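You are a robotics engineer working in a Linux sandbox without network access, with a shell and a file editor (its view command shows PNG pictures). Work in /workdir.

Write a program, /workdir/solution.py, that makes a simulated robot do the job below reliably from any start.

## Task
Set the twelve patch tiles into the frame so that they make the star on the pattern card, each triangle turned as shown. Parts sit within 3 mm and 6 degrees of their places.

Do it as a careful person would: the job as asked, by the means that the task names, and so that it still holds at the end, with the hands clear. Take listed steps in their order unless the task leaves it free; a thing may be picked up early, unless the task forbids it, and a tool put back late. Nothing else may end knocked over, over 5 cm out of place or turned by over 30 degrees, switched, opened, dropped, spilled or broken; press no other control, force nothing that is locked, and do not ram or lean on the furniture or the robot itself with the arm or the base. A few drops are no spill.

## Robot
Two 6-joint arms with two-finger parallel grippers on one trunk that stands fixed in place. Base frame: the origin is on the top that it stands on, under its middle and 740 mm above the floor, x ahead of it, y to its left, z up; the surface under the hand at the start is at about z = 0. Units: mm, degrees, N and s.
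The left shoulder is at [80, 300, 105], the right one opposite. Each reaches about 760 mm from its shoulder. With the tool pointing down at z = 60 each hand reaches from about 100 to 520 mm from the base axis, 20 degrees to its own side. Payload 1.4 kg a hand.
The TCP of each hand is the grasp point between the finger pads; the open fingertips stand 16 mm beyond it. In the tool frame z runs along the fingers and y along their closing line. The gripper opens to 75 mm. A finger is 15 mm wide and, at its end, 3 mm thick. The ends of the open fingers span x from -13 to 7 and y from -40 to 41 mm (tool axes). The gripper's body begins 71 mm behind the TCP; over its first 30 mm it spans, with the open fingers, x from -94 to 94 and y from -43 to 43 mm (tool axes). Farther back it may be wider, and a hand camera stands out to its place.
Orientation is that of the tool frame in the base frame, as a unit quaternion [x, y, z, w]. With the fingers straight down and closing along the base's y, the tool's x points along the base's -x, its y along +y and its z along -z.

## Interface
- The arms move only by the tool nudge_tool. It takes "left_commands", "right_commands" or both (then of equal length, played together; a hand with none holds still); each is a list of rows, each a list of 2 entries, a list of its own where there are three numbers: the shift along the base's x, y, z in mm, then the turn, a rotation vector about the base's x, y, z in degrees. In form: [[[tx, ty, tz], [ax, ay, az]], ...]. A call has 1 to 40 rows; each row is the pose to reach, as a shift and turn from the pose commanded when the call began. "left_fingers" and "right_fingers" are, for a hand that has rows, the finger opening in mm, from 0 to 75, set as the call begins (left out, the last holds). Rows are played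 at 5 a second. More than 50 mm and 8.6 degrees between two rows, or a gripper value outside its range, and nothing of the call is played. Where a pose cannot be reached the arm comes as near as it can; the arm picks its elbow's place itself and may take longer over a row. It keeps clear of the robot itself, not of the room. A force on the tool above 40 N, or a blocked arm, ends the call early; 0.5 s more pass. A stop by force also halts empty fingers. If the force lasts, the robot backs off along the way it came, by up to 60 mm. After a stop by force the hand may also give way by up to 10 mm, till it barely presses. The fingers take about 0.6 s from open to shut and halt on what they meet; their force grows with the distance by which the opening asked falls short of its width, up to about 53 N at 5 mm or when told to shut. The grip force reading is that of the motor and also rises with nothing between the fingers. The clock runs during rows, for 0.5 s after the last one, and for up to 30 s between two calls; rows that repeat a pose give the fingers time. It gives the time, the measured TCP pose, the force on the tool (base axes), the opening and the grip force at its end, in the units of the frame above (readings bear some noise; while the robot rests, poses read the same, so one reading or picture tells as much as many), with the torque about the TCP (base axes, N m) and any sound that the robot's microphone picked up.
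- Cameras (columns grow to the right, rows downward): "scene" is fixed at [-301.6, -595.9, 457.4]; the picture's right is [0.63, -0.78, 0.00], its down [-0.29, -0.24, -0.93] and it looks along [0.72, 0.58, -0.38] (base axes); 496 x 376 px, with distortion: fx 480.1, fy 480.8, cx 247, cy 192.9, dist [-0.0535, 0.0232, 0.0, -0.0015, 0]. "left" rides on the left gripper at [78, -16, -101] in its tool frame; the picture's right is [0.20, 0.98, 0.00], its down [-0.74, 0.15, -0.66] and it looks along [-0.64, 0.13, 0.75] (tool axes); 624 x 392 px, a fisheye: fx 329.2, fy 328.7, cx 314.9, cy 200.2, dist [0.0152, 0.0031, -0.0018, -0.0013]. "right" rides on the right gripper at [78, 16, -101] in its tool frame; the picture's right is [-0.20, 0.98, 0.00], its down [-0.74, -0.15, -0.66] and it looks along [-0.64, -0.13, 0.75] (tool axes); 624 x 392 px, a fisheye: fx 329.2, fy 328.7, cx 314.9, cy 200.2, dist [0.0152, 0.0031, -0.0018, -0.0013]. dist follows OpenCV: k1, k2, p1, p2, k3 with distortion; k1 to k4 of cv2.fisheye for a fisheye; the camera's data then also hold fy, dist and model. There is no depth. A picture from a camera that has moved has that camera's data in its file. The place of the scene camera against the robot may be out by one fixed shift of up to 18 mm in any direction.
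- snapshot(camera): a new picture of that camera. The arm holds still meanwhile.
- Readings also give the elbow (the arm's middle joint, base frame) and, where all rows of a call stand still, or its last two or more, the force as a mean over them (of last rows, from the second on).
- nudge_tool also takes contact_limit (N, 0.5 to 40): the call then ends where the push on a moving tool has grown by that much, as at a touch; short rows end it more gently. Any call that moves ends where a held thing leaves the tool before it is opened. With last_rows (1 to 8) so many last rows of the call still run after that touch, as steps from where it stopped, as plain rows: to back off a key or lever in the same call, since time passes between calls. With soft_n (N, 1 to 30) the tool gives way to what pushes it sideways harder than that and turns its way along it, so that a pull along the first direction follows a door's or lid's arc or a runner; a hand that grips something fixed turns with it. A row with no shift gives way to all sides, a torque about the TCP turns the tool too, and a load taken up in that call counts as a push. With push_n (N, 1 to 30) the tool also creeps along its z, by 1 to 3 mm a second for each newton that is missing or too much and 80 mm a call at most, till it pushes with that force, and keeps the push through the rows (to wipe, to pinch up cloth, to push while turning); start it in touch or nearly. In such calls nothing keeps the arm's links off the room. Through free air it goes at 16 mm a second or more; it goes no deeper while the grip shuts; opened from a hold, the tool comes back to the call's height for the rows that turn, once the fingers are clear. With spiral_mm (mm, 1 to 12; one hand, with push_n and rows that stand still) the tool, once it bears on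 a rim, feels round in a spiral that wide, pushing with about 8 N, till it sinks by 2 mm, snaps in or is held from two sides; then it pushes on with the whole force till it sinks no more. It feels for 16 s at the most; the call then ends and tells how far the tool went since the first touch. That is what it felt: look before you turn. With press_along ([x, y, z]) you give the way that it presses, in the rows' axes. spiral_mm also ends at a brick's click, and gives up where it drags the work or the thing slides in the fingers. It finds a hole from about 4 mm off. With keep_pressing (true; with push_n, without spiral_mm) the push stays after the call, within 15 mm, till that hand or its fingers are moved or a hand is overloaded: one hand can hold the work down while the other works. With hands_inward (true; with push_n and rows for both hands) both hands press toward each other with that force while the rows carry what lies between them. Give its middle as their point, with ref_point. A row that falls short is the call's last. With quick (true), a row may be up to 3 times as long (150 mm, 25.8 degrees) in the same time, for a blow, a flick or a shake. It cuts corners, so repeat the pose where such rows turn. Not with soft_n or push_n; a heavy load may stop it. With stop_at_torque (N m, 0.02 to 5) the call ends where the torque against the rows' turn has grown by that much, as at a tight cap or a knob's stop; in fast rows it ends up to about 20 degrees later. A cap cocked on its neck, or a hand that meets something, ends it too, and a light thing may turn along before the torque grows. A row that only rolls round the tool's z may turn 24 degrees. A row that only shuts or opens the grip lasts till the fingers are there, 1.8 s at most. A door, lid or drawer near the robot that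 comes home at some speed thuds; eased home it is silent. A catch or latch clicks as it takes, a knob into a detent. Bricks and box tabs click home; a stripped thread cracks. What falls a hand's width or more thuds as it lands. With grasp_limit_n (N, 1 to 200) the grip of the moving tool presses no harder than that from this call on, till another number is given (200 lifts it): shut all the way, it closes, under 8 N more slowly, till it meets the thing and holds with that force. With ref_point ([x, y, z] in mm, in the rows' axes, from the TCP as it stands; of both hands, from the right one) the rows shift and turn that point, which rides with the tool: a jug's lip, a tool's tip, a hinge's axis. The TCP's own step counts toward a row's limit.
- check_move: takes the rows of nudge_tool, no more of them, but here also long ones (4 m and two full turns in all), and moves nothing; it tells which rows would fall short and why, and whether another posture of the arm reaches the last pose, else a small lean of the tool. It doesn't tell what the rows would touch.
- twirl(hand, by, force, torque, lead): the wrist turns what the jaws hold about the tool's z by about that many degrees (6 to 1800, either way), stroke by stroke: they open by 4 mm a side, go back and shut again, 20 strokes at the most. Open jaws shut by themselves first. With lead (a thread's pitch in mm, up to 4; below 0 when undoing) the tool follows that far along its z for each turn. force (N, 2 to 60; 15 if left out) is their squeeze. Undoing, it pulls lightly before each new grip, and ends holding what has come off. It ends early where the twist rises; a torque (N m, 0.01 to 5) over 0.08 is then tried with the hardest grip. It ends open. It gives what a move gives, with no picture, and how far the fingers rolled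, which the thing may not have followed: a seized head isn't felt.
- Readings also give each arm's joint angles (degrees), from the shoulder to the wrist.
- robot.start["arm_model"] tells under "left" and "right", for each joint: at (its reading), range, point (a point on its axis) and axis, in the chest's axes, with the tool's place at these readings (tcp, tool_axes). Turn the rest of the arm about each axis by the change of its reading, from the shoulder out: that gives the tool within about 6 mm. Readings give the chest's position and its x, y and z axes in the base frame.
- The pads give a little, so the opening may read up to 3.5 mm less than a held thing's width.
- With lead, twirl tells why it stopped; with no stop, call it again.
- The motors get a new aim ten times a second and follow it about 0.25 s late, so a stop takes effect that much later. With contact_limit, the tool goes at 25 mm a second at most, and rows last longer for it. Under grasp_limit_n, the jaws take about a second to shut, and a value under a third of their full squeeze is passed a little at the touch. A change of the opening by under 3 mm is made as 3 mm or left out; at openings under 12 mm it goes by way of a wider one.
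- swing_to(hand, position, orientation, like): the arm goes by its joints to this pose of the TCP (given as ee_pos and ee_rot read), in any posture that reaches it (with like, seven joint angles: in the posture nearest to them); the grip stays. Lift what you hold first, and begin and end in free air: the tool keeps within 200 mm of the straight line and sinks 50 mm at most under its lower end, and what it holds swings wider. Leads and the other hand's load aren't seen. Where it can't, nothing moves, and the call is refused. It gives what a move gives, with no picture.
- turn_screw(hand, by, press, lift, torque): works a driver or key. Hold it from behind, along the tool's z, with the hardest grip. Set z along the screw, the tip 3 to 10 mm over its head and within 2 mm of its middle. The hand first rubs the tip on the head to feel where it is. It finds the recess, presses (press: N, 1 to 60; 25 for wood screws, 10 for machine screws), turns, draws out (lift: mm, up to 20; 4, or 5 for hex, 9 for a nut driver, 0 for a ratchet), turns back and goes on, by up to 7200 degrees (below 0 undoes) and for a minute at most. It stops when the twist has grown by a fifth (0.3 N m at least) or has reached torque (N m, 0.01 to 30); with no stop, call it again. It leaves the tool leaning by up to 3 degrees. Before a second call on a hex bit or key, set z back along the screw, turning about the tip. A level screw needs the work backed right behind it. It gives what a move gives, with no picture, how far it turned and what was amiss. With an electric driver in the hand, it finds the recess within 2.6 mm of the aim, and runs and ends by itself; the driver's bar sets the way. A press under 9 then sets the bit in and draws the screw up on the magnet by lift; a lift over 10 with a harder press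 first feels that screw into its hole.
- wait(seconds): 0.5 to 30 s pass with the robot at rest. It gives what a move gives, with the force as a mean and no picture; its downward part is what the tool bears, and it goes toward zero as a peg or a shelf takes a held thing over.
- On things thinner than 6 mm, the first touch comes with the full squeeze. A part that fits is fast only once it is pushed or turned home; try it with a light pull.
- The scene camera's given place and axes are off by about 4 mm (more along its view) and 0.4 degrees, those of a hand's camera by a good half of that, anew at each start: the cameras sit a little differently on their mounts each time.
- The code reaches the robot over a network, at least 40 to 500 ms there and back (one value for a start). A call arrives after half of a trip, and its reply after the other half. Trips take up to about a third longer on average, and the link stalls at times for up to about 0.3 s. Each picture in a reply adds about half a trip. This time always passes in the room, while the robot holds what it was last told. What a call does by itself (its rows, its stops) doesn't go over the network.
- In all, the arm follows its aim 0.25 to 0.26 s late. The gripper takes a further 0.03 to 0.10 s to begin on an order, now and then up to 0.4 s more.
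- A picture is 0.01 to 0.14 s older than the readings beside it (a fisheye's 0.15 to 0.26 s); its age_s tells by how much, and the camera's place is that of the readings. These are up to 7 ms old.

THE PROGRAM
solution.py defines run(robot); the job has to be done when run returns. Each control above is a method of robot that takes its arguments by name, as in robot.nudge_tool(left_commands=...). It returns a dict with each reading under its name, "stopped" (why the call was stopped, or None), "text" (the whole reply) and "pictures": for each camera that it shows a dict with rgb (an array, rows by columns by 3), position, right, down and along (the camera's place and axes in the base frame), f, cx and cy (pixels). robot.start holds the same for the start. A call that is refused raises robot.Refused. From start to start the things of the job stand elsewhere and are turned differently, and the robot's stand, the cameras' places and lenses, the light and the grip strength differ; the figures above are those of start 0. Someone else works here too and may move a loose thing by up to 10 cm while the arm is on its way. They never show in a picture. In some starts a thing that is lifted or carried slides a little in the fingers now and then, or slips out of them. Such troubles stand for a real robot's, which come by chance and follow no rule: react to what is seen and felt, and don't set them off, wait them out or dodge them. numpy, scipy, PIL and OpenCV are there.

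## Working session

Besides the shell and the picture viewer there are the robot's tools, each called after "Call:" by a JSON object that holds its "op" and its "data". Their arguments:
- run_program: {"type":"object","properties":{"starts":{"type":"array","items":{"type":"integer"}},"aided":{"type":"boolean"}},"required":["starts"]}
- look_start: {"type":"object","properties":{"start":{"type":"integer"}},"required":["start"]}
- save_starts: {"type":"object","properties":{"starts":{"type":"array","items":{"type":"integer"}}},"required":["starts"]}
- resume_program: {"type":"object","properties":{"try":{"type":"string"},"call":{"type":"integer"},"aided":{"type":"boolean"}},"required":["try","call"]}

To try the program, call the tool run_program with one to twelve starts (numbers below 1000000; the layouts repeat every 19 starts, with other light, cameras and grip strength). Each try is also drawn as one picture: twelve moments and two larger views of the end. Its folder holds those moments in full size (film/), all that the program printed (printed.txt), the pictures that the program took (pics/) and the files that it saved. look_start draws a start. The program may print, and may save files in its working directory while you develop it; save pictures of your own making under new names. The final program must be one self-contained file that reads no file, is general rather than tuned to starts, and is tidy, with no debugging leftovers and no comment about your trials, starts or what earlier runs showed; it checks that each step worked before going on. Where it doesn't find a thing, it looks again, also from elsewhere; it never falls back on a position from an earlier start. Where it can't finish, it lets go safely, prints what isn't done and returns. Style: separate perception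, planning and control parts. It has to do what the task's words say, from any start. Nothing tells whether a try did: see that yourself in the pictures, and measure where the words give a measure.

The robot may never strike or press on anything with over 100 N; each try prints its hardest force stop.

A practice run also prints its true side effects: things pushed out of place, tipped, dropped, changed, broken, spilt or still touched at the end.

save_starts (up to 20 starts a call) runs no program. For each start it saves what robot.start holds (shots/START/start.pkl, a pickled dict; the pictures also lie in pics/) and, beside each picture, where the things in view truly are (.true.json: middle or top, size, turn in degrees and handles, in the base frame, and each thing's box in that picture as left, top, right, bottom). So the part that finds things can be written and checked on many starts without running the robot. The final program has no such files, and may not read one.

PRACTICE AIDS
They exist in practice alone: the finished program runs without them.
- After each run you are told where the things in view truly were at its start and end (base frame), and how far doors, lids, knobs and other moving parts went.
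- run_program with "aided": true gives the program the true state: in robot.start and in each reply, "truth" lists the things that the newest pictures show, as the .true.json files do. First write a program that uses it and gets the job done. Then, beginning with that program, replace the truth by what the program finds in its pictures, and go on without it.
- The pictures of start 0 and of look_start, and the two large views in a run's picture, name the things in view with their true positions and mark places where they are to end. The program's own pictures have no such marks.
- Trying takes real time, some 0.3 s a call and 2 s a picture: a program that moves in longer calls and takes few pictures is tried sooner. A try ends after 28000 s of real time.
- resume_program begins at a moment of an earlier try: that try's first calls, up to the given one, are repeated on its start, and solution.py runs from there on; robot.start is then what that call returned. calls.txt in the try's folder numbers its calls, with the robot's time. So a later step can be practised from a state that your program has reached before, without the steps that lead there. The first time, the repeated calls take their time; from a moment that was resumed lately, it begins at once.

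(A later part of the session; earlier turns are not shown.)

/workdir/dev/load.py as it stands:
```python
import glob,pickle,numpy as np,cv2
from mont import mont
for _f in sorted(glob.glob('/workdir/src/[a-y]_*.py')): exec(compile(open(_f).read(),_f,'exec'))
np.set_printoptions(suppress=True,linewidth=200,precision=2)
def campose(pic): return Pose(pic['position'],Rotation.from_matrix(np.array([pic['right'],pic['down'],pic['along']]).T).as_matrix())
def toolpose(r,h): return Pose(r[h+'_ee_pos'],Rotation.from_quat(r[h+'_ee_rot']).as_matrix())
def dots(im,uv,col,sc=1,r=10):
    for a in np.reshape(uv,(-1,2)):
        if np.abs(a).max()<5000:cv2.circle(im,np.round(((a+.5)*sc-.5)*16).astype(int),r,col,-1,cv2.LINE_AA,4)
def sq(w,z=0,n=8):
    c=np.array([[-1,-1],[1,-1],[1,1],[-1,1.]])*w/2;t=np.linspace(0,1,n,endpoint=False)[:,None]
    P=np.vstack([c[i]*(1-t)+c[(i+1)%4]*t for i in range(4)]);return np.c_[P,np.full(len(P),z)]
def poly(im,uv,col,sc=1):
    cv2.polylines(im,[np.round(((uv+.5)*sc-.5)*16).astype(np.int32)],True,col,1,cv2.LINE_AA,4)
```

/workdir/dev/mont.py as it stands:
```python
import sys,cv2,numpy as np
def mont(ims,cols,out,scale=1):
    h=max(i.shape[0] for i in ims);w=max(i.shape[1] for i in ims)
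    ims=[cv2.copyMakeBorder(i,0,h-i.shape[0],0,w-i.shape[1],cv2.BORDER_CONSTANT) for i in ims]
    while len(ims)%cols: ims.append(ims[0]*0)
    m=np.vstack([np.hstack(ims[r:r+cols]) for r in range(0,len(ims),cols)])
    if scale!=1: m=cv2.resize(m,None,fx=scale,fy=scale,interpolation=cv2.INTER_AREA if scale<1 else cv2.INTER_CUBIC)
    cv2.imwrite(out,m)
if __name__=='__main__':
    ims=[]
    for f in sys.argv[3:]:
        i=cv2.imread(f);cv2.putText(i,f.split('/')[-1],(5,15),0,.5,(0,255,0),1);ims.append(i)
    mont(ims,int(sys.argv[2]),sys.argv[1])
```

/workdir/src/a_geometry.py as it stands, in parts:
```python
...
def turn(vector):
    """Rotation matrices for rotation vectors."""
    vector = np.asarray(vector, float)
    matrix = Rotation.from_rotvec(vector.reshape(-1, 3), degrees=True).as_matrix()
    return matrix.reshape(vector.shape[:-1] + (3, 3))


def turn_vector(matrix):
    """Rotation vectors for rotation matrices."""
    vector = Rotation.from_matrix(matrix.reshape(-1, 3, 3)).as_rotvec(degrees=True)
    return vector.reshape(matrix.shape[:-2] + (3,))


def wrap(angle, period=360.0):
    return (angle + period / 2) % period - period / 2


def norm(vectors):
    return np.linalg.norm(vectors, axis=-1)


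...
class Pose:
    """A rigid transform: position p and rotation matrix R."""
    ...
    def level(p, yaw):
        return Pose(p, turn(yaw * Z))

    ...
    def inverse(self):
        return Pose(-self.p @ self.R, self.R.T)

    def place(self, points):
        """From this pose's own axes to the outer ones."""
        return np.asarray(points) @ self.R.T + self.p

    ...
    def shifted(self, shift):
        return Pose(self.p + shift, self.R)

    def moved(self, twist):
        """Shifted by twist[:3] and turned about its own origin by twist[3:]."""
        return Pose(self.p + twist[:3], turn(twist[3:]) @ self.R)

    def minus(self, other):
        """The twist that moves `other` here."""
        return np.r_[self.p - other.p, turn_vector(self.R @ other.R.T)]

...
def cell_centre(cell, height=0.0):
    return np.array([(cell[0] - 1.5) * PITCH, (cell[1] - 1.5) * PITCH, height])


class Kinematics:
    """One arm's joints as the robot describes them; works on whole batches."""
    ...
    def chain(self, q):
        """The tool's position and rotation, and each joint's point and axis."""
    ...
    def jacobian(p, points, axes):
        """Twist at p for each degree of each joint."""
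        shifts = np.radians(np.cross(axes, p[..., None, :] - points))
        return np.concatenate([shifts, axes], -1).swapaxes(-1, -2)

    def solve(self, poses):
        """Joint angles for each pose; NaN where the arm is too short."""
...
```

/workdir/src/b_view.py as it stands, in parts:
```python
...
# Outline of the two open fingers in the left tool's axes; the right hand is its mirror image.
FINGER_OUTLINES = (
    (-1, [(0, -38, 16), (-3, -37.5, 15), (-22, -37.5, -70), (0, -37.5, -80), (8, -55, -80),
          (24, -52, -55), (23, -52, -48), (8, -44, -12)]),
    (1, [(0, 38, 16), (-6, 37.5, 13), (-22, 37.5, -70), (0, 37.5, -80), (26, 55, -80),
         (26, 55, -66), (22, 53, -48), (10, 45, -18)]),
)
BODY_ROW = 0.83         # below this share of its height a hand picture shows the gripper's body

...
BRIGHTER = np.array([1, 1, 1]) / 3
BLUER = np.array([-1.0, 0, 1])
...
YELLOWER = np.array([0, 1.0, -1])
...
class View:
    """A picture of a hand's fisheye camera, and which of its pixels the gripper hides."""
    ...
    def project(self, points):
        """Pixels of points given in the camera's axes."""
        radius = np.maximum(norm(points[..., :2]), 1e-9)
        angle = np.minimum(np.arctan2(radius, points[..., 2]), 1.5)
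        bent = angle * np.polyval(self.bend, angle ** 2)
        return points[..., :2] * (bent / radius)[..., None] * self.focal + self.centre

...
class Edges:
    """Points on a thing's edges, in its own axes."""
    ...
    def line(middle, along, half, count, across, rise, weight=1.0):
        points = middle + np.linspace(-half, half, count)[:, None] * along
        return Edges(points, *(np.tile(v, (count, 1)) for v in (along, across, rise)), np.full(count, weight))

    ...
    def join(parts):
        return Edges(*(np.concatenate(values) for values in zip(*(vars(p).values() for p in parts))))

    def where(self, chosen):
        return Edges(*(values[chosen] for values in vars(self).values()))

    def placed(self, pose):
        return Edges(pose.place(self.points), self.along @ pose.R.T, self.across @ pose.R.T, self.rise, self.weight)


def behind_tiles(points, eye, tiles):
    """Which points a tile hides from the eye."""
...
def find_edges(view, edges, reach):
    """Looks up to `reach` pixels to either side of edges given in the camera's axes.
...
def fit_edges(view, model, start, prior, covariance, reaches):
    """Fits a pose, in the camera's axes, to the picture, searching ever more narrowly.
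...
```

```bash
cd /workdir/src && python3 - <<'E'
s=open('b_view.py').read()
a=s.index('FINGER_OUTLINES = (');b=s.index('BODY_ROW')
s=s[:a]+'''FINGER_OUTLINES = (
    (-1, [(9, -39, 10), (4.5, -37.5, 14), (-48, -37.5, -51), (-16, -52, -72), (23, -52, -70),
          (23.5, -52, -64), (13, -43, -17)]),
    (1, [(5.5, 39, 18.5), (-4, 37.5, 16), (-45, 37.5, -37), (14, 52, -73), (14, 52, -55), (8, 45, -18.5)]),
)
'''+s[b:]
open('b_view.py','w').write(s)
E
cat > c_calibration.py <<'E'
# =============================================================================
# Perception: where the hands truly are
# =============================================================================

class Calibration:
    """A Kalman filter on how far each hand is from its reading, and on the frame's place.

    Every picture in which the frame is found improves both.
    """
    OFFSET, GAIN, PLAY = slice(0, 6), slice(6, 12), slice(12, 18)   # of the joints
    FOOT, MOUNT = slice(18, 24), slice(24, 30)                      # of the arm and of its camera
    PLAY_SPREAD = np.array([0.2, 0.15, 0.15, 0.25, 0.3, 0.2])
    ARM_SPREAD = np.r_[[2.0] * 6, [0.01] * 6, PLAY_SPREAD, 4, 4, 2.5, [0.2] * 3, [1.0] * 3, [0.3] * 3]
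    FRAME_PART = slice(60, 64)                                      # x, y, z and yaw

    def __init__(self, kinematics, mounts):
        self.kinematics, self.mounts = kinematics, mounts
        self.part = {side: slice(30 * i, 30 * i + 30) for i, side in enumerate(kinematics)}
        self.joints = {side: arm.home for side, arm in kinematics.items()}
        self.state = np.zeros(64)
        self.covariance = np.diag(np.r_[self.ARM_SPREAD, self.ARM_SPREAD, np.ones(4)] ** 2)

    @property
    def frame(self):
        values = self.state[self.FRAME_PART]
        return Pose.level(values[:3], values[3])

    def set_frame(self, pose):
        self.state[self.FRAME_PART] = np.r_[pose.p, pose.yaw]
        self.covariance[self.FRAME_PART] = self.covariance[:, self.FRAME_PART] = 0
        self.covariance[self.FRAME_PART, self.FRAME_PART] = np.diag([30.0, 30, 1, 8]) ** 2

    def loosen_frame(self, shift, yaw):
        """The frame may have been pushed by about so much."""
        self.covariance[self.FRAME_PART, self.FRAME_PART] += np.diag([shift, shift, 0, yaw]) ** 2

    def follow(self, side, joints):
        """What was learnt about the joints' play fades as they move on."""
        keep = np.exp(-np.abs(joints - self.joints[side]) / 8.0)
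        index = np.arange(64)[self.part[side]][self.PLAY]
        self.state[index] *= keep
        self.covariance[index] *= keep[:, None]
        self.covariance[:, index] *= keep
        self.covariance[index, index] += self.PLAY_SPREAD ** 2 * (1 - keep ** 2)
        self.joints[side] = joints

    def _joint_error(self, side, joints):
        own = self.state[self.part[side]]
        return own[self.OFFSET] + own[self.GAIN] * (joints - self.kinematics[side].home) + own[self.PLAY]

    def _foot(self, side):
        """The move of the whole arm on its stand."""
        foot = Pose(self.kinematics[side].points[0])
        return foot.moved(self.state[self.part[side]][self.FOOT]) @ foot.inverse()

    def mount(self, side):
        return self.mounts[side].moved(self.state[self.part[side]][self.MOUNT])

    def true_tool(self, side, reading):
        """Where the tool is when it reads so, at the present joint angles."""
        arm, joints = self.kinematics[side], self.joints[side]
        true = arm.pose(joints + self._joint_error(side, joints))
        return self._foot(side) @ true @ arm.pose(joints).inverse() @ reading

    def joints_for(self, side, poses):
        """The joint readings at which the tool truly takes these poses."""
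        back = self._foot(side).inverse()
        true = self.kinematics[side].solve([back @ pose for pose in poses])
        return true - self._joint_error(side, true - self._joint_error(side, true))

    def camera(self, side, reading):
        return self.true_tool(side, reading) @ self.mount(side)

    def _frame_seen(self, side, reading):
        """The frame in the camera's axes, and how that changes with the state."""
        arm, joints = self.kinematics[side], self.joints[side]
        tool, frame = self.true_tool(side, reading), self.frame
        camera = tool @ self.mount(side)
        _, _, points, axes = arm.chain(joints + self._joint_error(side, joints))
        by_joint = arm.jacobian(frame.p, points, axes)

        def by_twist(origin, axes):
            shifts = np.vstack([axes, np.zeros((3, 3))])
            return np.hstack([shifts, arm.jacobian(frame.p, np.tile(origin, (3, 1)), axes.T)])

        slope = np.zeros((6, 64))
        slope[:, self.part[side]] = -np.hstack([by_joint, by_joint * (joints - arm.home), by_joint,
                                                by_twist(arm.points[0], np.eye(3)), by_twist(camera.p, tool.R)])
        slope[:, self.FRAME_PART] = np.eye(6)[:, [0, 1, 2, 5]]
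        return camera.inverse() @ frame, np.kron(np.eye(2), camera.R.T) @ slope

    def expect_frame(self, side, reading):
        pose, slope = self._frame_seen(side, reading)
        return pose, slope @ self.covariance @ slope.T + np.diag([0.3] * 3 + [0.08] * 3) ** 2

    def learn(self, side, reading, fit):
        """Takes in a fit of the frame."""
        noise = np.linalg.inv(fit.information + 1e-6 * np.eye(6)) + np.diag([0.1] * 3 + [0.04] * 3) ** 2
        before = self.state.copy()
        for _ in range(3):
            pose, slope = self._frame_seen(side, reading)
            gain = self.covariance @ slope.T @ np.linalg.inv(slope @ self.covariance @ slope.T + noise)
            self.state = before + gain @ (fit.pose.minus(pose) + slope @ (self.state - before))
        keep = np.eye(64) - gain @ slope
        self.covariance = keep @ self.covariance @ keep.T + gain @ noise @ gain.T


E
cat > d_frame.py <<'E'
# =============================================================================
# Perception: the frame
# =============================================================================

CORNER_TOP = 27.6       # height of the outline of the plain corner patches above the frame's foot


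def frame_edges(eye, empty_cells, tiles, fine):
    """The frame's edges in sight of an eye; `eye` and `tiles` are in the frame's axes."""
    parts = []
    for out in SIDES:
        along, beyond = np.cross(Z, out), eye @ out - FRAME / 2
        parts.append(Edges.line(out * FRAME / 2 + Z * RIM * (beyond < 0), along, FRAME / 2 - 5, 50, out, -YELLOWER,
                                1.0 if beyond < 0 else 0.4))
        if fine and beyond > 25:
            parts.append(Edges.line(out * FRAME / 2 + Z * RIM, along, FRAME / 2 - 5, 50, out, -BRIGHTER))
        for cell in CORNERS:
            if (eye - cell_centre(cell)) @ out < TILE / 2 - 3:
                parts.append(Edges.line(cell_centre(cell, CORNER_TOP) + out * PRINT / 2, along, 18, 8, out, -BLUER))
            elif not fine:
                parts.append(Edges.line(cell_centre(cell, RIM) + out * TILE / 2, along, 18, 8, out, -BLUER, 0.5))
        if fine:
            parts += [Edges.line(cell_centre(cell, RIM) + out * POCKET / 2, along, 19, 8, out, BRIGHTER)
                      for cell in empty_cells]
    edges = Edges.join(parts)
    corners = [Pose(cell_centre(cell, FLOOR + TILE_HEIGHT)) for cell in CORNERS]
    on_top = edges.points[:, 2] > RIM
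    return edges.where(~behind_tiles(edges.points, eye, tiles) & (on_top | ~behind_tiles(edges.points, eye, corners)))


def fit_frame(view, expected, covariance, empty_cells, tiles):
    """Finds the frame near where it is expected; `tiles` are in the camera's axes."""
    def model(pose, reach):
        back = pose.inverse()
        return frame_edges(back.p, empty_cells, [back @ tile for tile in tiles], fine=reach < 10)

    return fit_edges(view, model, expected, expected, covariance, (35, 25, 15, 8, 5, 3, 2))


E
cd ../dev; cat > t3.py <<'E'
from load import *
import time,sys
L=pickle.load(open('../runs/004_start0/log.pkl','rb'));st=L[0]['o']
H=('left','right')
kin={h:Kinematics(st,h) for h in H};mounts={h:toolpose(st,h).inverse()@campose(st['pictures'][h]) for h in H}
cal=Calibration(kin,mounts);cal.set_frame(Pose([345,30,8]))
S=[e for e in L if e['kind']=='snap']
S=S[2:19]+S[:2]+S[21:]+S[19:21]
for e in S:
    h=e['h'];rd=toolpose(e['last'],h);cal.follow(h,np.array(e['last'][h+'_joint angles'])[kin[h].used])
    v=e['v']=View(e['o']['pictures'][h],mounts[h],75)
    ex,cov=cal.expect_frame(h,rd);t=time.time()
    f=e['f']=fit_frame(v,ex,cov,CELLS,[]);t=time.time()-t
    tp=lambda P:P.inverse()@mounts[h].inverse()
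    cal.learn(h,rd,f)
    print(h,f.matched,round(f.share,2),'innov',tp(f.pose).minus(tp(ex)),'sd',np.sqrt(np.diag(cov)),'post',tp(f.pose).minus(tp(cal.expect_frame(h,rd)[0])),round(t,2))
print(cal.state[:30],cal.state[30:60],cal.state[60:],sep='\n')
# geometry
import load
keys=['RIM','PITCH','POCKET','PRINT','CORNER_TOP']
for it in range(4):
    Hh=0;bb=0
    for e in S:
        v=e['v'];p=e['f'].pose
        f=e['f']=fit_edges(v,lambda P,r:frame_edges(P.inverse().p,CELLS,[],True),p,p,np.eye(6)*100,(3,2));p=f.pose;eye=p.inverse().p
        ed=frame_edges(eye,CELLS,[],True);tg,n,_,ok=find_edges(v,ed.placed(p),2)
        res=lambda P,pts:((v.project(P.place(pts[ok]))-tg[ok])*n[ok]).sum(1)
        r=res(p,ed.points);Jp=np.array([res(p.moved(np.eye(6)[i]*.01),ed.points)-r for i in range(6)]).T/.01
        Jg=[]
        for k in keys:
            load.__dict__[k]+=1e-6;Jg.append((res(p,frame_edges(eye,CELLS,[],True).points)-r)/1e-6);load.__dict__[k]-=1e-6
        Jg=np.array(Jg).T;w=np.sqrt(ed.weight[ok]/(1+(r/.5)**2));Jp*=w[:,None];Jg*=w[:,None];r=r*w
        Q=np.linalg.qr(Jp)[0];Jg-=Q@(Q.T@Jg);r-=Q@(Q.T@r);Hh=Hh+Jg.T@Jg;bb=bb+Jg.T@r
    for k,d in zip(keys,np.linalg.solve(Hh,-bb)):load.__dict__[k]+=1.3*d
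    print({k:round(float(load.__dict__[k]),2) for k in keys})
E
python3 t3.py
```

```text
left 435 0.95 innov [-0.25  4.17  0.5   2.57  0.25 -1.03] sd [34.14 33.39 24.58  3.13  5.91  6.65] post [-0.01 -0.01  0.03  0.01 -0.    0.  ] 0.04
left 442 0.96 innov [ 1.47  2.04 -0.35  0.32 -0.01  0.21] sd [3.4  3.13 2.15 0.46 0.39 0.43] post [-0.03 -0.02  0.03  0.02 -0.01  0.  ] 0.04
left 471 0.97 innov [-0.28  0.56 -1.28  0.25 -0.24 -0.09] sd [2.01 2.33 1.46 0.28 0.34 0.37] post [-0.1  -0.05 -0.17  0.01 -0.08  0.01] 0.04
left 454 0.98 innov [-1.91  0.63 -1.42  0.17  0.24 -0.04] sd [2.23 2.31 1.65 0.39 0.35 0.36] post [-0.02  0.02 -0.04 -0.01 -0.01 -0.  ] 0.04
left 513 0.99 innov [ 0.41  0.68 -1.09  0.22 -0.22  0.1 ] sd [2.68 2.28 1.51 0.34 0.41 0.42] post [-0.03  0.   -0.04 -0.   -0.02  0.  ] 0.04
left 496 0.98 innov [-0.29 -2.09 -0.43 -0.58  0.09 -0.16] sd [2.55 2.16 1.5  0.31 0.47 0.49] post [ 0.02  0.03 -0.07 -0.03  0.01 -0.  ] 0.04
left 408 1.0 innov [ 0.25 -0.26 -1.02 -0.09  0.05  0.1 ] sd [1.94 1.69 1.94 0.15 0.37 0.38] post [ 0.01  0.08 -0.06 -0.04  0.   -0.  ] 0.04
left 351 0.96 innov [ 1.1  -1.16 -0.05 -0.04 -0.34 -0.02] sd [2.1  2.13 1.6  0.4  0.41 0.34] post [-0.   -0.04  0.02  0.02 -0.    0.  ] 0.03
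left 452 0.95 innov [ 0.69  1.61  0.04  0.17 -0.06  0.05] sd [2.18 2.15 1.26 0.38 0.34 0.34] post [ 0.05  0.02 -0.02 -0.01  0.01 -0.02] 0.04
left 347 0.99 innov [-0.36  1.85 -1.58  0.52  0.01 -0.07] sd [2.03 2.18 1.97 0.34 0.34 0.33] post [-0.09  0.   -0.09 -0.01 -0.04  0.  ] 0.04
left 413 0.96 innov [-0.94 -0.32 -0.13 -0.03  0.08 -0.22] sd [1.78 1.67 1.26 0.35 0.3  0.28] post [-0.01  0.02 -0.01 -0.01 -0.01 -0.01] 0.03
left 335 0.99 innov [-0.02 -2.11  1.12 -0.36 -0.22 -0.28] sd [2.3  1.57 1.84 0.26 0.38 0.38] post [-0.01  0.02  0.02 -0.02 -0.   -0.01] 0.04
left 407 0.96 innov [ 0.97  1.78 -0.3   0.22 -0.1   0.32] sd [1.81 2.15 1.14 0.3  0.3  0.3 ] post [-0.02 -0.    0.    0.02 -0.02 -0.  ] 0.04
left 465 0.99 innov [ 1.45  0.45  0.11 -0.07 -0.31  0.02] sd [1.87 1.65 1.75 0.34 0.37 0.33] post [-0.02  0.02  0.   -0.01 -0.01 -0.  ] 0.04
left 329 0.98 innov [-0.6  -1.34  0.48 -0.15  0.17 -0.23] sd [1.64 1.43 1.37 0.28 0.3  0.31] post [ 0.08 -0.03  0.07  0.02  0.05 -0.01] 0.03
left 418 0.94 innov [0.24 1.05 0.22 0.2  0.   0.16] sd [1.44 1.58 0.76 0.26 0.21 0.24] post [-0.05 -0.1   0.14  0.08 -0.02  0.  ] 0.04
left 354 1.0 innov [-0.62 -0.13  0.11  0.01 -0.03 -0.13] sd [1.38 1.51 1.15 0.29 0.25 0.27] post [-0.11 -0.05  0.    0.02 -0.05 -0.  ] 0.04
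left 320 0.98 innov [-0.42 -0.3   0.82 -0.37 -0.11  0.29] sd [1.77 2.44 2.03 0.35 0.32 0.34] post [-0.12  0.03  0.04 -0.   -0.    0.02] 0.04
left 386 0.98 innov [-0.24  0.87  0.26  0.   -0.09  0.  ] sd [0.54 1.87 0.81 0.3  0.13 0.12] post [-0.12  0.44 -0.   -0.05  0.01 -0.01] 0.04
right 432 0.96 innov [-0.22  3.98  0.12 -0.85 -2.59  1.35] sd [19.28 26.78 17.79  3.13  2.98  3.08] post [-0.02  0.01 -0.01 -0.   -0.01 -0.  ] 0.04
right 369 0.99 innov [ 1.19  0.31 -5.04 -0.21 -0.34 -0.07] sd [4.05 6.63 5.23 0.49 0.72 0.64] post [-0.02  0.   -0.04 -0.   -0.02  0.  ] 0.04
right 409 0.99 innov [-1.34 -1.73 -0.25 -0.18  0.19 -0.03] sd [2.6  2.06 2.1  0.26 0.49 0.45] post [-0.02 -0.02 -0.02  0.01 -0.01  0.  ] 0.04
right 470 0.94 innov [ 1.05  1.99 -0.08 -0.12  0.1   0.29] sd [2.86 2.43 1.52 0.48 0.53 0.55] post [ 0.04  0.02  0.01 -0.01  0.01  0.01] 0.04
right 525 0.94 innov [ 0.73 -0.79 -0.58  0.04  0.11 -0.33] sd [2.08 2.61 2.13 0.35 0.4  0.39] post [ 0.02 -0.01 -0.02  0.01  0.01  0.  ] 0.04
right 406 1.0 innov [-0.21  0.63  0.62 -0.03  0.03  0.12] sd [2.05 2.23 1.78 0.33 0.33 0.33] post [ 0.05  0.06  0.09 -0.03  0.03  0.  ] 0.04
right 476 0.98 innov [ 1.86  0.29 -0.15  0.06 -0.33 -0.35] sd [1.61 1.56 1.15 0.28 0.28 0.28] post [ 0.    0.06  0.04 -0.03  0.01 -0.01] 0.04
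right 495 0.95 innov [-0.55 -0.71 -0.73 -0.21  0.18  0.25] sd [2.52 2.42 1.35 0.37 0.34 0.32] post [ 0.06 -0.09  0.04  0.01  0.02  0.03] 0.03
right 497 0.93 innov [ 0.23 -0.66  0.57 -0.03 -0.26 -0.07] sd [2.3  1.7  0.91 0.27 0.33 0.31] post [-0.11 -0.04 -0.07  0.03 -0.04 -0.01] 0.03
right 404 0.98 innov [ 0.7  -1.2   0.03 -0.01  0.21 -0.18] sd [1.94 1.5  1.77 0.28 0.36 0.36] post [ 0.06  0.    0.    0.    0.03 -0.  ] 0.03
right 465 0.97 innov [-0.08  0.28 -0.66 -0.06  0.06  0.09] sd [1.82 2.15 1.52 0.25 0.33 0.33] post [ 0.01  0.01  0.   -0.    0.    0.  ] 0.03
right 438 0.91 innov [-0.25 -0.54 -0.28  0.04  0.1  -0.14] sd [1.89 1.94 1.83 0.35 0.33 0.36] post [-0.04 -0.08 -0.04  0.03 -0.03  0.01] 0.03
right 429 0.98 innov [ 0.32 -0.12  0.34 -0.03 -0.05 -0.11] sd [1.89 1.98 1.49 0.33 0.32 0.32] post [ 0.    0.02  0.04 -0.01  0.01 -0.  ] 0.03
right 530 0.97 innov [-0.11 -0.08  0.04 -0.14  0.09  0.06] sd [1.96 1.79 1.25 0.27 0.28 0.28] post [ 0.04  0.09  0.05 -0.03  0.03 -0.01] 0.04
right 332 0.93 innov [ 0.79 -0.51  0.69  0.03 -0.04 -0.09] sd [1.84 1.78 1.34 0.32 0.32 0.32] post [ 0.03  0.02 -0.   -0.01  0.01  0.  ] 0.03
right 352 0.95 innov [ 0.64  1.15 -0.42  0.29 -0.03  0.  ] sd [2.02 1.74 1.03 0.31 0.3  0.32] post [ 0.02 -0.   -0.02  0.01 -0.    0.  ] 0.04
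right 390 0.95 innov [-0.1  -0.82  0.04 -0.27 -0.   -0.08] sd [1.5  1.47 1.22 0.24 0.25 0.26] post [-0.06  0.08  0.08 -0.06 -0.03 -0.02] 0.04
right 187 0.99 innov [-0.17  0.48  0.68  0.08 -0.14 -0.  ] sd [1.36 2.4  1.86 0.28 0.28 0.29] post [-0.2  -0.03  0.09 -0.   -0.   -0.03] 0.03
right 271 0.95 innov [ 0.21 -0.33  0.2   0.02 -0.04 -0.05] sd [0.6  1.99 0.92 0.31 0.13 0.13] post [-0.05 -0.22  0.11  0.02  0.03  0.  ] 0.04
[-0.13  0.79  0.12  1.19  2.12 -0.27 -0.    0.01 -0.   -0.   -0.    0.   -0.09 -0.13  0.05  0.07 -0.25  0.12  0.79 -1.67 -1.04 -0.03 -0.75  0.    1.11  0.17 -0.52  0.04 -0.1  -0.08]
[ 1.53 -0.08 -0.08 -1.58  1.56 -0.46 -0.    0.01 -0.   -0.01 -0.01 -0.    0.01 -0.01 -0.02  0.02  0.01  0.07 -0.79  1.58 -0.53 -0.33 -0.26  0.02 -0.96 -1.2  -0.   -0.17 -0.11  0.19]
[344.91  34.74   8.25   1.09]
{'RIM': 16.05, 'PITCH': 59.95, 'POCKET': 46.25, 'PRINT': 44.81, 'CORNER_TOP': 27.28}
{'RIM': 16.05, 'PITCH': 59.95, 'POCKET': 46.26, 'PRINT': 44.86, 'CORNER_TOP': 27.23}
{'RIM': 16.05, 'PITCH': 59.95, 'POCKET': 46.26, 'PRINT': 44.87, 'CORNER_TOP': 27.22}
{'RIM': 16.05, 'PITCH': 59.95, 'POCKET': 46.26, 'PRINT': 44.87, 'CORNER_TOP': 27.22}
```

```bash
cd /workdir/src && cat > m_hand.py <<'E'
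# =============================================================================
# Control: one hand
# =============================================================================

def read_tool(reply, side):
    return Pose(reply[side + "_ee_pos"], Rotation.from_quat(reply[side + "_ee_rot"]).as_matrix())


def read_mount(start, side):
    """A hand's camera in the axes of its tool."""
    picture = start["pictures"][side]
    axes = np.array([picture["right"], picture["down"], picture["along"]]).T
    return read_tool(start, side).inverse() @ Pose(picture["position"], turn(turn_vector(axes)))


def between(first, last, step, angle=7.0):
    """Poses from `first` (left out) to `last`, no further apart than a step and an angle."""
    twist = last.minus(first)
    count = max(1, int(np.ceil(max(norm(twist[:3]) / step, norm(twist[3:]) / angle))))
    return [first.moved(twist * (i + 1) / count) for i in range(count)]


class Hand:
    """Moves one hand. Poses are true ones unless they are called readings or commands."""
    MOST_ROWS = 40

    def __init__(self, robot, side, calibration):
        self.robot, self.side, self.calibration = robot, side, calibration
        self.arm = calibration.kinematics[side]
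        self._note(robot.start)
        self.command = self.reading

    def _note(self, reply):
        self.reading = read_tool(reply, self.side)
        self.opening = reply[self.side + "_gripper_width"]
        self.force = np.array(reply[self.side + "_contact_force"])
        self.joints = np.array(reply[self.side + "_joint angles"])[self.arm.used]
        self.calibration.follow(self.side, self.joints)

    @property
    def pose(self):
        return self.calibration.true_tool(self.side, self.reading)

    @property
    def camera(self):
        return self.calibration.camera(self.side, self.reading)

    def look(self):
        picture = self.robot.snapshot(camera=self.side)["pictures"][self.side]
        return View(picture, self.calibration.mount(self.side), self.opening)

    def play(self, commands, fingers=None, **options):
        """Plays commanded poses; false if the hand was stopped or fell short."""
        if fingers is not None:
            options[self.side + "_fingers"] = float(fingers)
        for first in range(0, len(commands), self.MOST_ROWS):
            part = commands[first:first + self.MOST_ROWS]
            rows = [pose.minus(self.command).reshape(2, 3).tolist() for pose in part]
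            reply = self.robot.nudge_tool(**{self.side + "_commands": rows}, **options)
            self._note(reply)
            if reply["stopped"] or "out of reach" in reply["text"]:
                self.command = self.reading
                return False
            self.command = part[-1]
        return True

    def readings_for(self, poses):
        return [self.arm.pose(q) for q in self.calibration.joints_for(self.side, poses)]

    def move(self, poses, step=30.0, **options):
        """Moves through the poses along straight lines."""
        commands = [self.command]
        for reading in self.readings_for(poses):
            commands += between(commands[-1], reading, step)
        return self.play(commands[1:] + commands[-1:], **options)

    def grip(self, opening, **options):
        return self.play([self.command], fingers=opening, **options)


E
cd ../dev; cat > rec.py <<'E'

# ---- development recorder ----
import pickle as _pickle, traceback as _tb
np.set_printoptions(suppress=True,linewidth=200,precision=2)
class _Rec:
    def __init__(s,robot):
        s._r=robot;s.start=robot.start;s.Refused=robot.Refused;s.log=[('start',{},robot.start)];s.last=robot.start
    def __getattr__(s,n):
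        f=getattr(s._r,n)
        def g(**k):
            try:o=f(**k)
            except s.Refused as e:
                s.log.append((n,k,{'refused':str(e)}));print('REFUSED',n,e);raise
            s.log.append((n,k,o));s.last=o
            if o.get('stopped') or (n=='nudge_tool' and 'out of reach' in o['text']):print('  [call %d]'%(len(s.log)-1),o.get('stopped'),[l for l in o['text'].split('\n') if 'reach' in l])
            return o
        return g
_run=run
def run(robot):
    global REC
    REC=r=_Rec(robot)
    try:_run(r)
    except Exception:_tb.print_exc();print(_tb.format_exc())
    finally:_pickle.dump(r.log,open('log.pkl','wb'))
E
cat > e3.py <<'E'
def run(robot):
    H=('left','right');st=robot.start
    kin={h:Kinematics(st,h) for h in H};cal=Calibration(kin,{h:read_mount(st,h) for h in H})
    T={t['name']:t for t in st['truth']};F=np.array(T['patch frame']['centre'],float);F[2]=8
    cal.set_frame(Pose(F));cal.covariance[60:,60:]=np.eye(4)*.1
    tiles=[t for t in st['truth'] if 'tile' in t['name']]
    def down(p,yaw,pitch=0):return Pose(p,turn(yaw*Z)@turn(-pitch*Y)@TOOL_DOWN)
    def see(a,held=()):
        v=a.look();ex,cov=cal.expect_frame(a.side,a.reading)
        f=fit_frame(v,ex,cov,CELLS,[a.camera.inverse()@t for t in held]);before=a.pose
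        if f.share>.6:cal.learn(a.side,a.reading,f)
        print(len(robot.log)-1,a.side,f.matched,round(f.share,2),'cmd',a.command.p,'read',a.reading.p,'true',a.pose.p,turn_vector(a.pose.R@TOOL_DOWN.T),'innov',a.pose.minus(before)[:3],a.opening,a.force)
    for h,sg in(('left',1),('right',-1)):
        a=Hand(robot,h,cal)
        a.move([down([250,F[1]+sg*130,130],-sg*30)]);see(a)
        a.move([down([330,F[1]+sg*100,110],-sg*80)]);see(a)
        a.move([down([F[0]-40,F[1]+sg*60,70],0)]);see(a)
        if h=='left':
            for ax in(Y,X):
                for d in(1,1,1,-1,-1,-1,-1,1):
                    a.play([a.command.shifted(ax*d)]*2);see(a)
        for col,cell in(('blue',(1,3 if sg>0 else 0)),('red',(2,2 if sg>0 else 1))):
            t=min((t for t in tiles if col in t['name']),key=lambda t:norm(np.array(t['centre'][:2])-[350,sg*270]))
            yaw=wrap(t['yaw'],90);c=np.array(t['centre']);c[2]=27
            a.move([down(c+Z*50,yaw)],fingers=65);a.look()
            a.move([down(c+Z*5,yaw)],step=15);a.look()
            a.grip(0,grasp_limit_n=20);print(a.opening,robot.last['text']);a.look()
            a.move([down(c+Z*50,yaw)],step=15);a.look()
            print([x for x in robot.last['truth'] if x['centre'][2]>30 and 'tile' in x['name']],a.pose.p)
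            P=cal.frame.place(cell_centre(cell,RIM+19+5))
            held=lambda:[Pose(a.pose.p-5*Z,a.pose.R@TOOL_DOWN)]
            a.move([down(P+Z*30,0)]);see(a,held())
            a.move([down(P+Z*4,0)],step=10);see(a,held())
            for k in range(5):
                a.play([a.command.shifted(-2*Z)]*2);print('  z',a.command.p,a.reading.p,a.force)
            see(a,held())
            print([x for x in robot.last['truth'] if x['centre'][2]>20 and 'tile' in x['name']],a.pose.p)
            a.grip(53);see(a,held())
            a.move([a.pose.shifted(50*Z)],step=10);a.look()
        a.move([down([300,sg*320,130],0)])
E
cat > build.sh <<'E'
#!/bin/bash
# usage: build.sh [extra files]; "final" builds without recorder
cd /workdir
if [ "$1" = final ]; then cat src/[a-z]_*.py > solution.py
elif [ -z "$1" ]; then cat src/[a-z]_*.py dev/rec.py > solution.py
else cat src/[a-y]_*.py "$@" dev/rec.py > solution.py; fi
python3 -m py_compile solution.py && wc -l solution.py
E
chmod +x build.sh; ./build.sh dev/e3.py
```

```text
634 solution.py
```

Call:
{"op": "run_program", "data": {"starts": [0], "aided": true}}

```text
start 0: the program ran to its end; ended at 133 s after 134 calls; force stops 0; side effects: none; picture: runs/005_start0/film.png
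truly, at the start (base frame, mm): red patch tile middle [430.0, -165.0, 18.0], turned -83.0 degrees; blue patch tile middle [470.0, -252.0, 18.0], turned -166.0 degrees; blue patch tile middle [457.0, 234.0, 18.0], turned 158.0 degrees; red patch tile middle [265.0, 210.0, 18.0], turned -176.0 degrees; blue patch tile middle [339.0, 236.0, 18.0], turned 176.0 degrees; blue patch tile middle [301.0, -321.0, 18.0], turned -81.0 degrees; red patch tile middle [289.0, 335.0, 18.0], turned 135.0 degrees; blue patch tile middle [378.0, -351.0, 18.0], turned 102.0 degrees; blue patch tile middle [201.0, -309.0, 18.0], turned 178.0 degrees; red patch tile middle [495.0, -323.0, 18.0], turned -80.0 degrees; blue patch tile middle [411.0, 389.0, 18.0], turned -91.0 degrees; blue patch tile middle [299.0, 411.0, 18.0], turned -31.0 degrees; patch frame middle [345.0, 30.0, 23.0], turned -90.0 degrees; purple work board middle [345.0, 30.0, 4.0], turned -90.0 degrees; star pattern card middle [626.0, -26.0, 133.0], turned -91.0 degrees
truly, at the end (base frame, mm): red patch tile middle [375.0, 0.0, 28.0], turned -90.0 degrees; blue patch tile middle [470.0, -252.0, 18.0], turned -166.0 degrees; blue patch tile middle [457.0, 234.0, 18.0], turned 158.0 degrees; red patch tile middle [265.0, 210.0, 18.0], turned -176.0 degrees; blue patch tile middle [367.0, 307.0, 18.0], turned 178.0 degrees; blue patch tile middle [316.0, -60.0, 31.0], turned -90.0 degrees; red patch tile middle [375.0, 60.0, 28.0], turned 179.0 degrees; blue patch tile middle [378.0, -351.0, 18.0], turned 102.0 degrees; blue patch tile middle [201.0, -309.0, 18.0], turned 178.0 degrees; red patch tile middle [495.0, -323.0, 18.0], turned -80.0 degrees; blue patch tile middle [411.0, 389.0, 18.0], turned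 -91.0 degrees; blue patch tile middle [299.0, 411.0, 18.0], turned -31.0 degrees; patch frame middle [345.0, 30.0, 23.0], turned -90.0 degrees; purple work board middle [345.0, 30.0, 4.0], turned -90.0 degrees; star pattern card middle [626.0, -26.0, 133.0], turned -91.0 degrees
ce: 0.1
left_joint angles: [-5.3, 1.6, 0.0, 101.3, 75.6, 87.6, -4.2]
left_elbow: [87.0, 303.1, 369.0]
right_ee_pos: [429.6, -166.9, 34.0]
right_ee_rot: [-0.053, 0.998, 0.011, -0.016]
right_contact_force: [6.1, 1.8, 2.3]
right_mean force: [1.87, 0.58, 0.71]
right_wrist_torque: [-0.06, 0.05, 0.01]
right_gripper_width: 43.6
right_finger_force: 14.9
right_joint angles: [17.8, 40.6, 0.0, 70.6, 70.3, 88.3, 11.6]
right_elbow: [243.2, -241.1, 305.8]
right joints allow a turn about the tool's z of: [110.0, -130.0]
chest position: [0.0, 0.0, 105.0]
chest axes: [[1.0, 0.0, 0.0], [0.0, 1.0, 0.0], [0.0, 0.0, 1.0]]
[{'name': 'red patch tile', 'centre': [430.0, -165.0, 62.0], 'size': [45.0, 45.0, 19.0], 'yaw': -83.0, 'tilt': 0, 'foot_top_z': [52.0, 71.0]}, {'name': 'blue patch tile', 'centre': [316.0, -60.0, 31.0], 'size': [45.0, 45.0, 19.0], 'yaw': -90.0, 'tilt': 10, 'foot_top_z': [18.0, 44.0]}] [ 430.96 -165.36   76.39]
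121 right 271 0.87 cmd [376.03  -5.35  81.1 ] read [376.9  -5.2  80.6] true [375.63   0.02  77.46] [ 0.17 -0.31  0.23] innov [-0.33 -0.26 -0.05] 43.3 [-3.6 -2.1 -1. ]
123 right 261 0.86 cmd [376.48  -4.87  55.16] read [376.4  -5.9  55.2] true [374.92  -0.84  51.53] [-0.05  0.06  0.24] innov [-0.14  0.08 -0.48] 43.3 [3.5 2.7 0.3]
  z [376.48  -4.87  53.16] [376.1  -5.8  53.2] [2.8 2.3 0.8]
  z [376.48  -4.87  51.16] [376.4  -5.7  50.8] [2.4 3.7 0. ]
  z [376.48  -4.87  49.16] [376.3  -5.8  48.7] [2.1 1.8 0.5]
  z [376.48  -4.87  47.16] [376.7  -5.6  47.1] [2.2 1.4 0.6]
  z [376.48  -4.87  45.16] [376.9  -5.4  45.8] [2.5 2.6 2. ]
129 right 250 0.87 cmd [376.48  -4.87  45.16] read [376.9  -5.4  45.8] true [375.56  -0.29  42.55] [ 0.01 -0.2   0.23] innov [0.14 0.11 0.37] 43.3 [2.5 2.6 2. ]
[{'name': 'red patch tile', 'centre': [375.0, 0.0, 28.0], 'size': [45.0, 45.0, 19.0], 'yaw': -90.0, 'tilt': 0, 'foot_top_z': [18.0, 37.0]}, {'name': 'blue patch tile', 'centre': [316.0, -60.0, 31.0], 'size': [45.0, 45.0, 19.0], 'yaw': -90.0, 'tilt': 10, 'foot_top_z': [18.0, 44.0]}, {'name': 'red patch tile', 'centre': [375.0, 60.0, 28.0], 'size': [45.0, 45.0, 19.0], 'yaw': 179.0, 'tilt': 0, 'foot_top_z': [18.0, 37.0]}] [375.56  -0.29  42.55]
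131 right 244 0.87 cmd [376.48  -4.87  45.16] read [376.5  -5.3  45.2] true [375.25  -0.5   41.92] [-0.01 -0.06  0.19] innov [ 0.11 -0.31 -0.02] 53.5 [1.  1.1 0.8]
  [call 132] None ['right hand out of reach, approached as far as the arm can: row 6 (row 6: joint 4 at its end (1 is at the shoulder); short by 10.0 mm and 0.0 degrees)']
```

```bash
cd /workdir && grep -vE '^(left_|right_|chest|clock|left joints|right joints)' runs/005_start0/printed.txt | cut -c1-260 | head -90; ls runs/005_start0/pics/*.png | xargs -n1 basename | tr '\n' ' '
```

```text
2 left 468 0.88 cmd [250. 160. 130.] read [249.7 159.  130.5] true [251.21 164.02 130.85] [  2.65   0.41 -31.2 ] innov [1.51 5.02 0.35] 75.0 [ 0.7 -0.8 -0.3]
4 left 482 0.95 cmd [328.67 125.86 109.62] read [328.6 126.4 110.1] true [331.49 131.56 110.16] [  0.3    0.12 -79.63] innov [ 1.57  1.05 -0.33] 75.0 [-4.3  3.  -1.6]
6 left 426 0.98 cmd [303.16  84.13  72.57] read [302.6  83.2  72.7] true [304.57  88.04  70.3 ] [ 0.06 -0.01 -0.38] innov [ 0.06 -0.97  0.15] 75.0 [ 0.9 -0.9  0. ]
8 left 425 0.98 cmd [303.16  85.13  72.57] read [302.5  84.8  72.4] true [303.83  89.07  69.91] [ 0.09  0.05 -0.31] innov [-0.61 -0.56 -0.11] 75.0 [ 1.8 -1.7  0.6]
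10 left 424 0.98 cmd [303.16  86.13  72.57] read [302.5  84.8  72.4] true [303.8   89.05  69.92] [ 0.09  0.06 -0.32] innov [-0.03 -0.03  0.01] 75.0 [ 1.9 -1.6 -0.1]
12 left 417 0.98 cmd [303.16  87.13  72.57] read [302.5  86.4  72.1] true [304.01  90.64  69.68] [ 0.08  0.04 -0.18] innov [ 0.23 -0.04  0.05] 75.0 [ 1.6 -2.   0. ]
14 left 421 0.98 cmd [303.16  86.13  72.57] read [303.1  85.7  73.1] true [304.9   90.05  70.8 ] [-0.05 -0.21 -0.24] innov [0.24 0.11 0.1 ] 75.0 [-1.4  1.7 -0.5]
16 left 422 0.98 cmd [303.16  85.13  72.57] read [302.7  85.   73.1] true [304.88  89.86  70.81] [-0.05 -0.2  -0.24] innov [0.37 0.51 0.03] 75.0 [-1.6  0.2 -0.3]
18 left 422 0.98 cmd [303.16  84.13  72.57] read [303.4  84.   73.2] true [305.77  89.04  70.98] [-0.19 -0.12 -0.27] innov [0.22 0.19 0.11] 75.0 [-2.4  0.6 -0.3]
20 left 425 0.98 cmd [303.16  83.13  72.57] read [302.6  83.3  73.4] true [305.41  88.71  71.08] [-0.18 -0.13 -0.27] innov [ 0.41  0.39 -0.11] 75.0 [-0.2  2.3 -0.4]
22 left 425 0.98 cmd [303.16  84.13  72.57] read [302.6  83.3  73.4] true [305.47  88.69  71.02] [-0.18 -0.14 -0.27] innov [ 0.06 -0.03 -0.06] 75.0 [-1.7  1.  -0.1]
24 left 425 0.98 cmd [304.16  84.13  72.57] read [303.7  83.4  73.3] true [306.09  88.4   70.94] [-0.17 -0.12 -0.25] innov [-0.48 -0.43  0.03] 75.0 [-0.3  1.5 -0.4]
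26 left 425 0.98 cmd [305.16  84.13  72.57] read [304.7  83.1  73.2] true [306.74  87.74  70.9 ] [-0.17 -0.24 -0.22] innov [-0.31 -0.33  0.09] 75.0 [-2.9  1.3 -0.5]
28 left 425 0.98 cmd [306.16  84.13  72.57] read [305.9  83.5  73.3] true [307.38  87.51  70.89] [-0.17 -0.34 -0.23] innov [-0.53 -0.67 -0.09] 75.0 [-2.7  1.3 -2. ]
30 left 423 0.98 cmd [305.16  84.13  72.57] read [305.7  83.4  73.3] true [307.2   87.48  70.83] [-0.16 -0.32 -0.22] innov [ 0.    0.09 -0.07] 75.0 [ 1.4 -0.9 -0.1]
32 left 422 0.98 cmd [304.16  84.13  72.57] read [304.   83.5  72.4] true [306.16  88.25  69.98] [-0.05 -0.1  -0.28] innov [0.61 0.63 0.02] 75.0 [ 3.  -1.7  0.8]
34 left 422 0.98 cmd [303.16  84.13  72.57] read [302.9  84.2  72.3] true [305.05  88.99  69.73] [ 0.08  0.03 -0.27] innov [ 0.01  0.07 -0.17] 75.0 [ 2.1 -1.   0. ]
36 left 422 0.98 cmd [302.16  84.13  72.57] read [302.4  84.1  72.4] true [304.63  88.96  69.81] [ 0.08  0.03 -0.22] innov [ 0.08  0.06 -0.01] 75.0 [ 2.  -1.4 -0.2]
38 left 421 0.98 cmd [303.16  84.13  72.57] read [302.4  83.9  72.4] true [304.61  88.85  69.77] [ 0.08  0.03 -0.17] innov [-0.02  0.1  -0.03] 75.0 [ 2.2 -1.1 -0.3]
0.0 clock: 37.5
[] [338.31 236.23  76.01]
48 left 401 0.96 cmd [313.6  115.33  80.19] read [312.7 115.   79.6] true [313.58 118.49  77.76] [-0.31 -0.1  -0.31] innov [-0.54 -1.18  0.36] 0.0 [ 2.2 -1.8  0.4]
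50 left 372 0.93 cmd [314.21 116.47  53.85] read [313.  115.8  54. ] true [313.76 119.53  52.34] [-0.21 -0.04  0.05] innov [-0.    0.12  0.27] 0.0 [-0.5 -1.2 -0.2]
  z [314.21 116.47  51.85] [313.5 115.7  52.5] [-3.6  0.8  0.3]
  z [314.21 116.47  49.85] [314.  115.4  50.8] [-0.2 -0.3  0.5]
  z [314.21 116.47  47.85] [313.9 115.4  49. ] [-0.3 -0.3  1.2]
  z [314.21 116.47  45.85] [312.9 115.7  46.6] [-1.7  1.4 -0.5]
  z [314.21 116.47  43.85] [313.4 115.9  45. ] [0.6 0.4 0.1]
56 left 352 0.92 cmd [314.21 116.47  43.85] read [313.4 115.9  45. ] true [314.61 119.64  43.33] [-0.27 -0.1   0.09] innov [0.47 0.02 0.06] 0.0 [0.6 0.4 0.1]
[] [314.61 119.64  43.33]
58 left 301 0.96 cmd [314.21 116.47  43.85] read [313.9 116.1  44. ] true [315.11 119.91  42.18] [-0.12  0.17  0.19] innov [ 0.01  0.05 -0.17] 53.5 [ 1.1 -1.5  0.4]
43.3 clock: 58.9
[{'name': 'red patch tile', 'centre': [289.0, 335.0, 61.0], 'size': [45.0, 45.0, 19.0], 'yaw': 135.0, 'tilt': 0, 'foot_top_z': [52.0, 71.0]}] [289.12 335.4   77.44]
70 left 317 1.0 cmd [374.5   56.04  81.32] read [374.7  55.   80.6] true [376.6   59.09  78.24] [-0.11 -0.21 -0.07] innov [1.39 0.11 0.97] 43.3 [ 4.7 -3.2  0.4]
72 left 310 0.99 cmd [373.16  55.78  54.39] read [373.   55.9  54.9] true [374.48  60.37  52.14] [0.1  0.09 0.  ] innov [-0.27  0.19 -0.25] 43.3 [0.2 0.1 0.1]
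  z [373.16  55.78  52.39] [373.   56.3  53.1] [ 0.3 -0.3  1.1]
  z [373.16  55.78  50.39] [373.2  56.   51. ] [ 0.9 -0.4  1.5]
  z [373.16  55.78  48.39] [374.   54.8  50. ] [ 1.8 -0.5  2.4]
  z [373.16  55.78  46.39] [374.   55.2  46.8] [ 0.9 -0.1  0.7]
  z [373.16  55.78  44.39] [374.1  55.4  44.7] [-0.9  0.3  0.3]
78 left 300 0.98 cmd [373.16  55.78  44.39] read [374.1  55.4  44.7] true [375.87  59.74  42.35] [ 0.04 -0.21  0.01] innov [ 0.29 -0.15  0.45] 43.3 [-0.9  0.3  0.3]
[{'name': 'red patch tile', 'centre': [375.0, 60.0, 28.0], 'size': [45.0, 45.0, 19.0], 'yaw': 179.0, 'tilt': 1, 'foot_top_z': [18.0, 38.0]}] [375.87  59.74  42.35]
80 left 288 0.96 cmd [373.16  55.78  44.39] read [373.2  55.6  43.8] true [374.94  60.31  40.97] [ 0.07 -0.15  0.04] innov [-0.03  0.37 -0.47] 53.5 [ 3.2 -1.5  1.6]
85 right 443 0.87 cmd [ 250. -100.  130.] read [ 249.3 -100.6  128.9] true [250.   -95.79 128.58] [-0.61 -2.4  30.85] innov [ 0.7   4.81 -0.32] 75.0 [-2.  -1.4 -0.9]
87 right 461 0.91 cmd [329.94 -76.32 108.66] read [329.9 -76.5 108.9] true [329.84 -69.   109.02] [ 0.18 -0.05 80.24] innov [-0.1   1.2  -1.21] 75.0 [-3.7 -4.3 -2.5]
89 right 381 0.95 cmd [305.62 -37.07  71.42] read [305.3 -37.8  71.4] true [304.49 -33.28  68.8 ] [-0.26 -0.1   0.46] innov [-0.07 -2.41 -1.22] 75.0 [-3.2 -2.6 -1.7]
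43.3 clock: 93.5
[{'name': 'blue patch tile', 'centre': [301.0, -320.0, 62.0], 'size': [45.0, 45.0, 19.0], 'yaw': -81.0, 'tilt': 0, 'foot_top_z': [52.0, 71.0]}] [ 301.01 -321.42   76.58]
99 right 316 0.86 cmd [315.71 -64.4   80.01] read [316.7 -65.3  80.2] true [316.14 -61.01  78.05] [ 0.1  -0.03  0.29] innov [-0.14 -0.03 -0.14] 43.3 [ 0.1  0.8 -0.4]
101 right 272 0.81 cmd [315.91 -64.3   54.23] read [316.  -65.2  55. ] true [315.7  -61.14  52.86] [ 0.14 -0.06  0.17] innov [ 0.28 -0.15 -0.01] 43.3 [-1.3  0.  -0.4]
  z [315.91 -64.3   52.23] [315.8 -65.1  52.5] [ 1.8 -0.2  0.6]
  z [315.91 -64.3   50.23] [316.  -65.2  52. ] [3.  1.8 3.1]
  z [315.91 -64.3   48.23] [316.  -65.   51.4] [4.4 3.4 8.1]
  z [315.91 -64.3   46.23] [315.8 -65.3  50.9] [ 3.4  2.4 11.3]
  z [315.91 -64.3   44.23] [315.7 -65.2  50.4] [ 1.1  1.1 12.9]
107 right 268 0.82 cmd [315.91 -64.3   44.23] read [315.7 -65.2  50.4] true [315.44 -61.37  49.16] [ 0.33 -0.29  0.1 ] innov [ 0.05 -0.2   0.86] 43.3 [ 1.1  1.1 12.9]
[{'name': 'blue patch tile', 'centre': [317.0, -61.0, 34.0], 'size': [45.0, 45.0, 19.0], 'yaw': -90.0, 'tilt': 1, 'foot_top_z': [24.0, 44.0]}, {'name': 'red patch tile', 'centre': [375.0, 60.0, 28.0], 'size': [45.0, 45.0, 19.0], 'yaw': 179.0, 'tilt': 0, 'foot_
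109 right 260 0.84 cmd [315.91 -64.3   44.23] read [315.4 -65.2  45.3] true [315.11 -61.68  43.09] [-0.07  0.46  0.07] innov [-0.01 -0.28 -0.83] 53.5 [ 0.4 -0.2  0.1]
43.6 clock: 115.1
[{'name': 'red patch tile', 'centre': [430.0, -165.0, 62.0], 'size': [45.0, 45.0, 19.0], 'yaw': -83.0, 'tilt': 0, 'foot_top_z': [52.0, 71.0]}, {'name': 'blue patch tile', 'centre': [316.0, -60.0, 31.0], 'size': [45.0, 45.0, 19.0], 'yaw': -90.0, 'tilt': 10, 'fo
121 right 271 0.87 cmd [376.03  -5.35  81.1 ] read [376.9  -5.2  80.6] true [375.63   0.02  77.46] [ 0.17 -0.31  0.23] innov [-0.33 -0.26 -0.05] 43.3 [-3.6 -2.1 -1. ]
123 right 261 0.86 cmd [376.48  -4.87  55.16] read [376.4  -5.9  55.2] true [374.92  -0.84  51.53] [-0.05  0.06  0.24] innov [-0.14  0.08 -0.48] 43.3 [3.5 2.7 0.3]
  z [376.48  -4.87  53.16] [376.1  -5.8  53.2] [2.8 2.3 0.8]
  z [376.48  -4.87  51.16] [376.4  -5.7  50.8] [2.4 3.7 0. ]
  z [376.48  -4.87  49.16] [376.3  -5.8  48.7] [2.1 1.8 0.5]
  z [376.48  -4.87  47.16] [376.7  -5.6  47.1] [2.2 1.4 0.6]
  z [376.48  -4.87  45.16] [376.9  -5.4  45.8] [2.5 2.6 2. ]
129 right 250 0.87 cmd [376.48  -4.87  45.16] read [376.9  -5.4  45.8] true [375.56  -0.29  42.55] [ 0.01 -0.2   0.23] innov [0.14 0.11 0.37] 43.3 [2.5 2.6 2. ]
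[{'name': 'red patch tile', 'centre': [375.0, 0.0, 28.0], 'size': [45.0, 45.0, 19.0], 'yaw': -90.0, 'tilt': 0, 'foot_top_z': [18.0, 37.0]}, {'name': 'blue patch tile', 'centre': [316.0, -60.0, 31.0], 'size': [45.0, 45.0, 19.0], 'yaw': -90.0, 'tilt': 10, 'foot_
131 right 244 0.87 cmd [376.48  -4.87  45.16] read [376.5  -5.3  45.2] true [375.25  -0.5   41.92] [-0.01 -0.06  0.19] innov [ 0.11 -0.31 -0.02] 53.5 [1.  1.1 0.8]
  [call 132] None ['right hand out of reach, approached as far as the arm can: row 6 (row 6: joint 4 at its end (1 is at the shoulder); short by 10.0 mm and 0.0 degrees)']
000_left.png 000_right.png 000_scene.png 002_left.png 004_left.png 007_left.png 009_left.png 011_left.png 013_left.png 016_left.png 018_left.png 020_left.png 022_left.png 025_left.png 027_left.png 029_left.png 031_left.png 034_left.png 036_left.png 038_left.png 040_left.png 043_left.png 045_left.png 047_left.png 050_left.png 052_left.png 054_left.png 057_left.png 064_left.png 066_left.png 068_left.png 071_left.png 073_left.png 075_left.png 078_left.png 080_left.png 082_left.png 089_left.png 092_left.png 094_left.png 098_right.png 101_right.png 103_right.png 106_right.png 108_right.png 110_right.png 113_right.png 115_right.png 117_right.png 124_right.png 126_right.png 129_right.png 131_right.png 134_right.png 136_right.png 138_right.png 141_right.png 143_right.png 150_right.png 152_right.png 154_right.png 
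```

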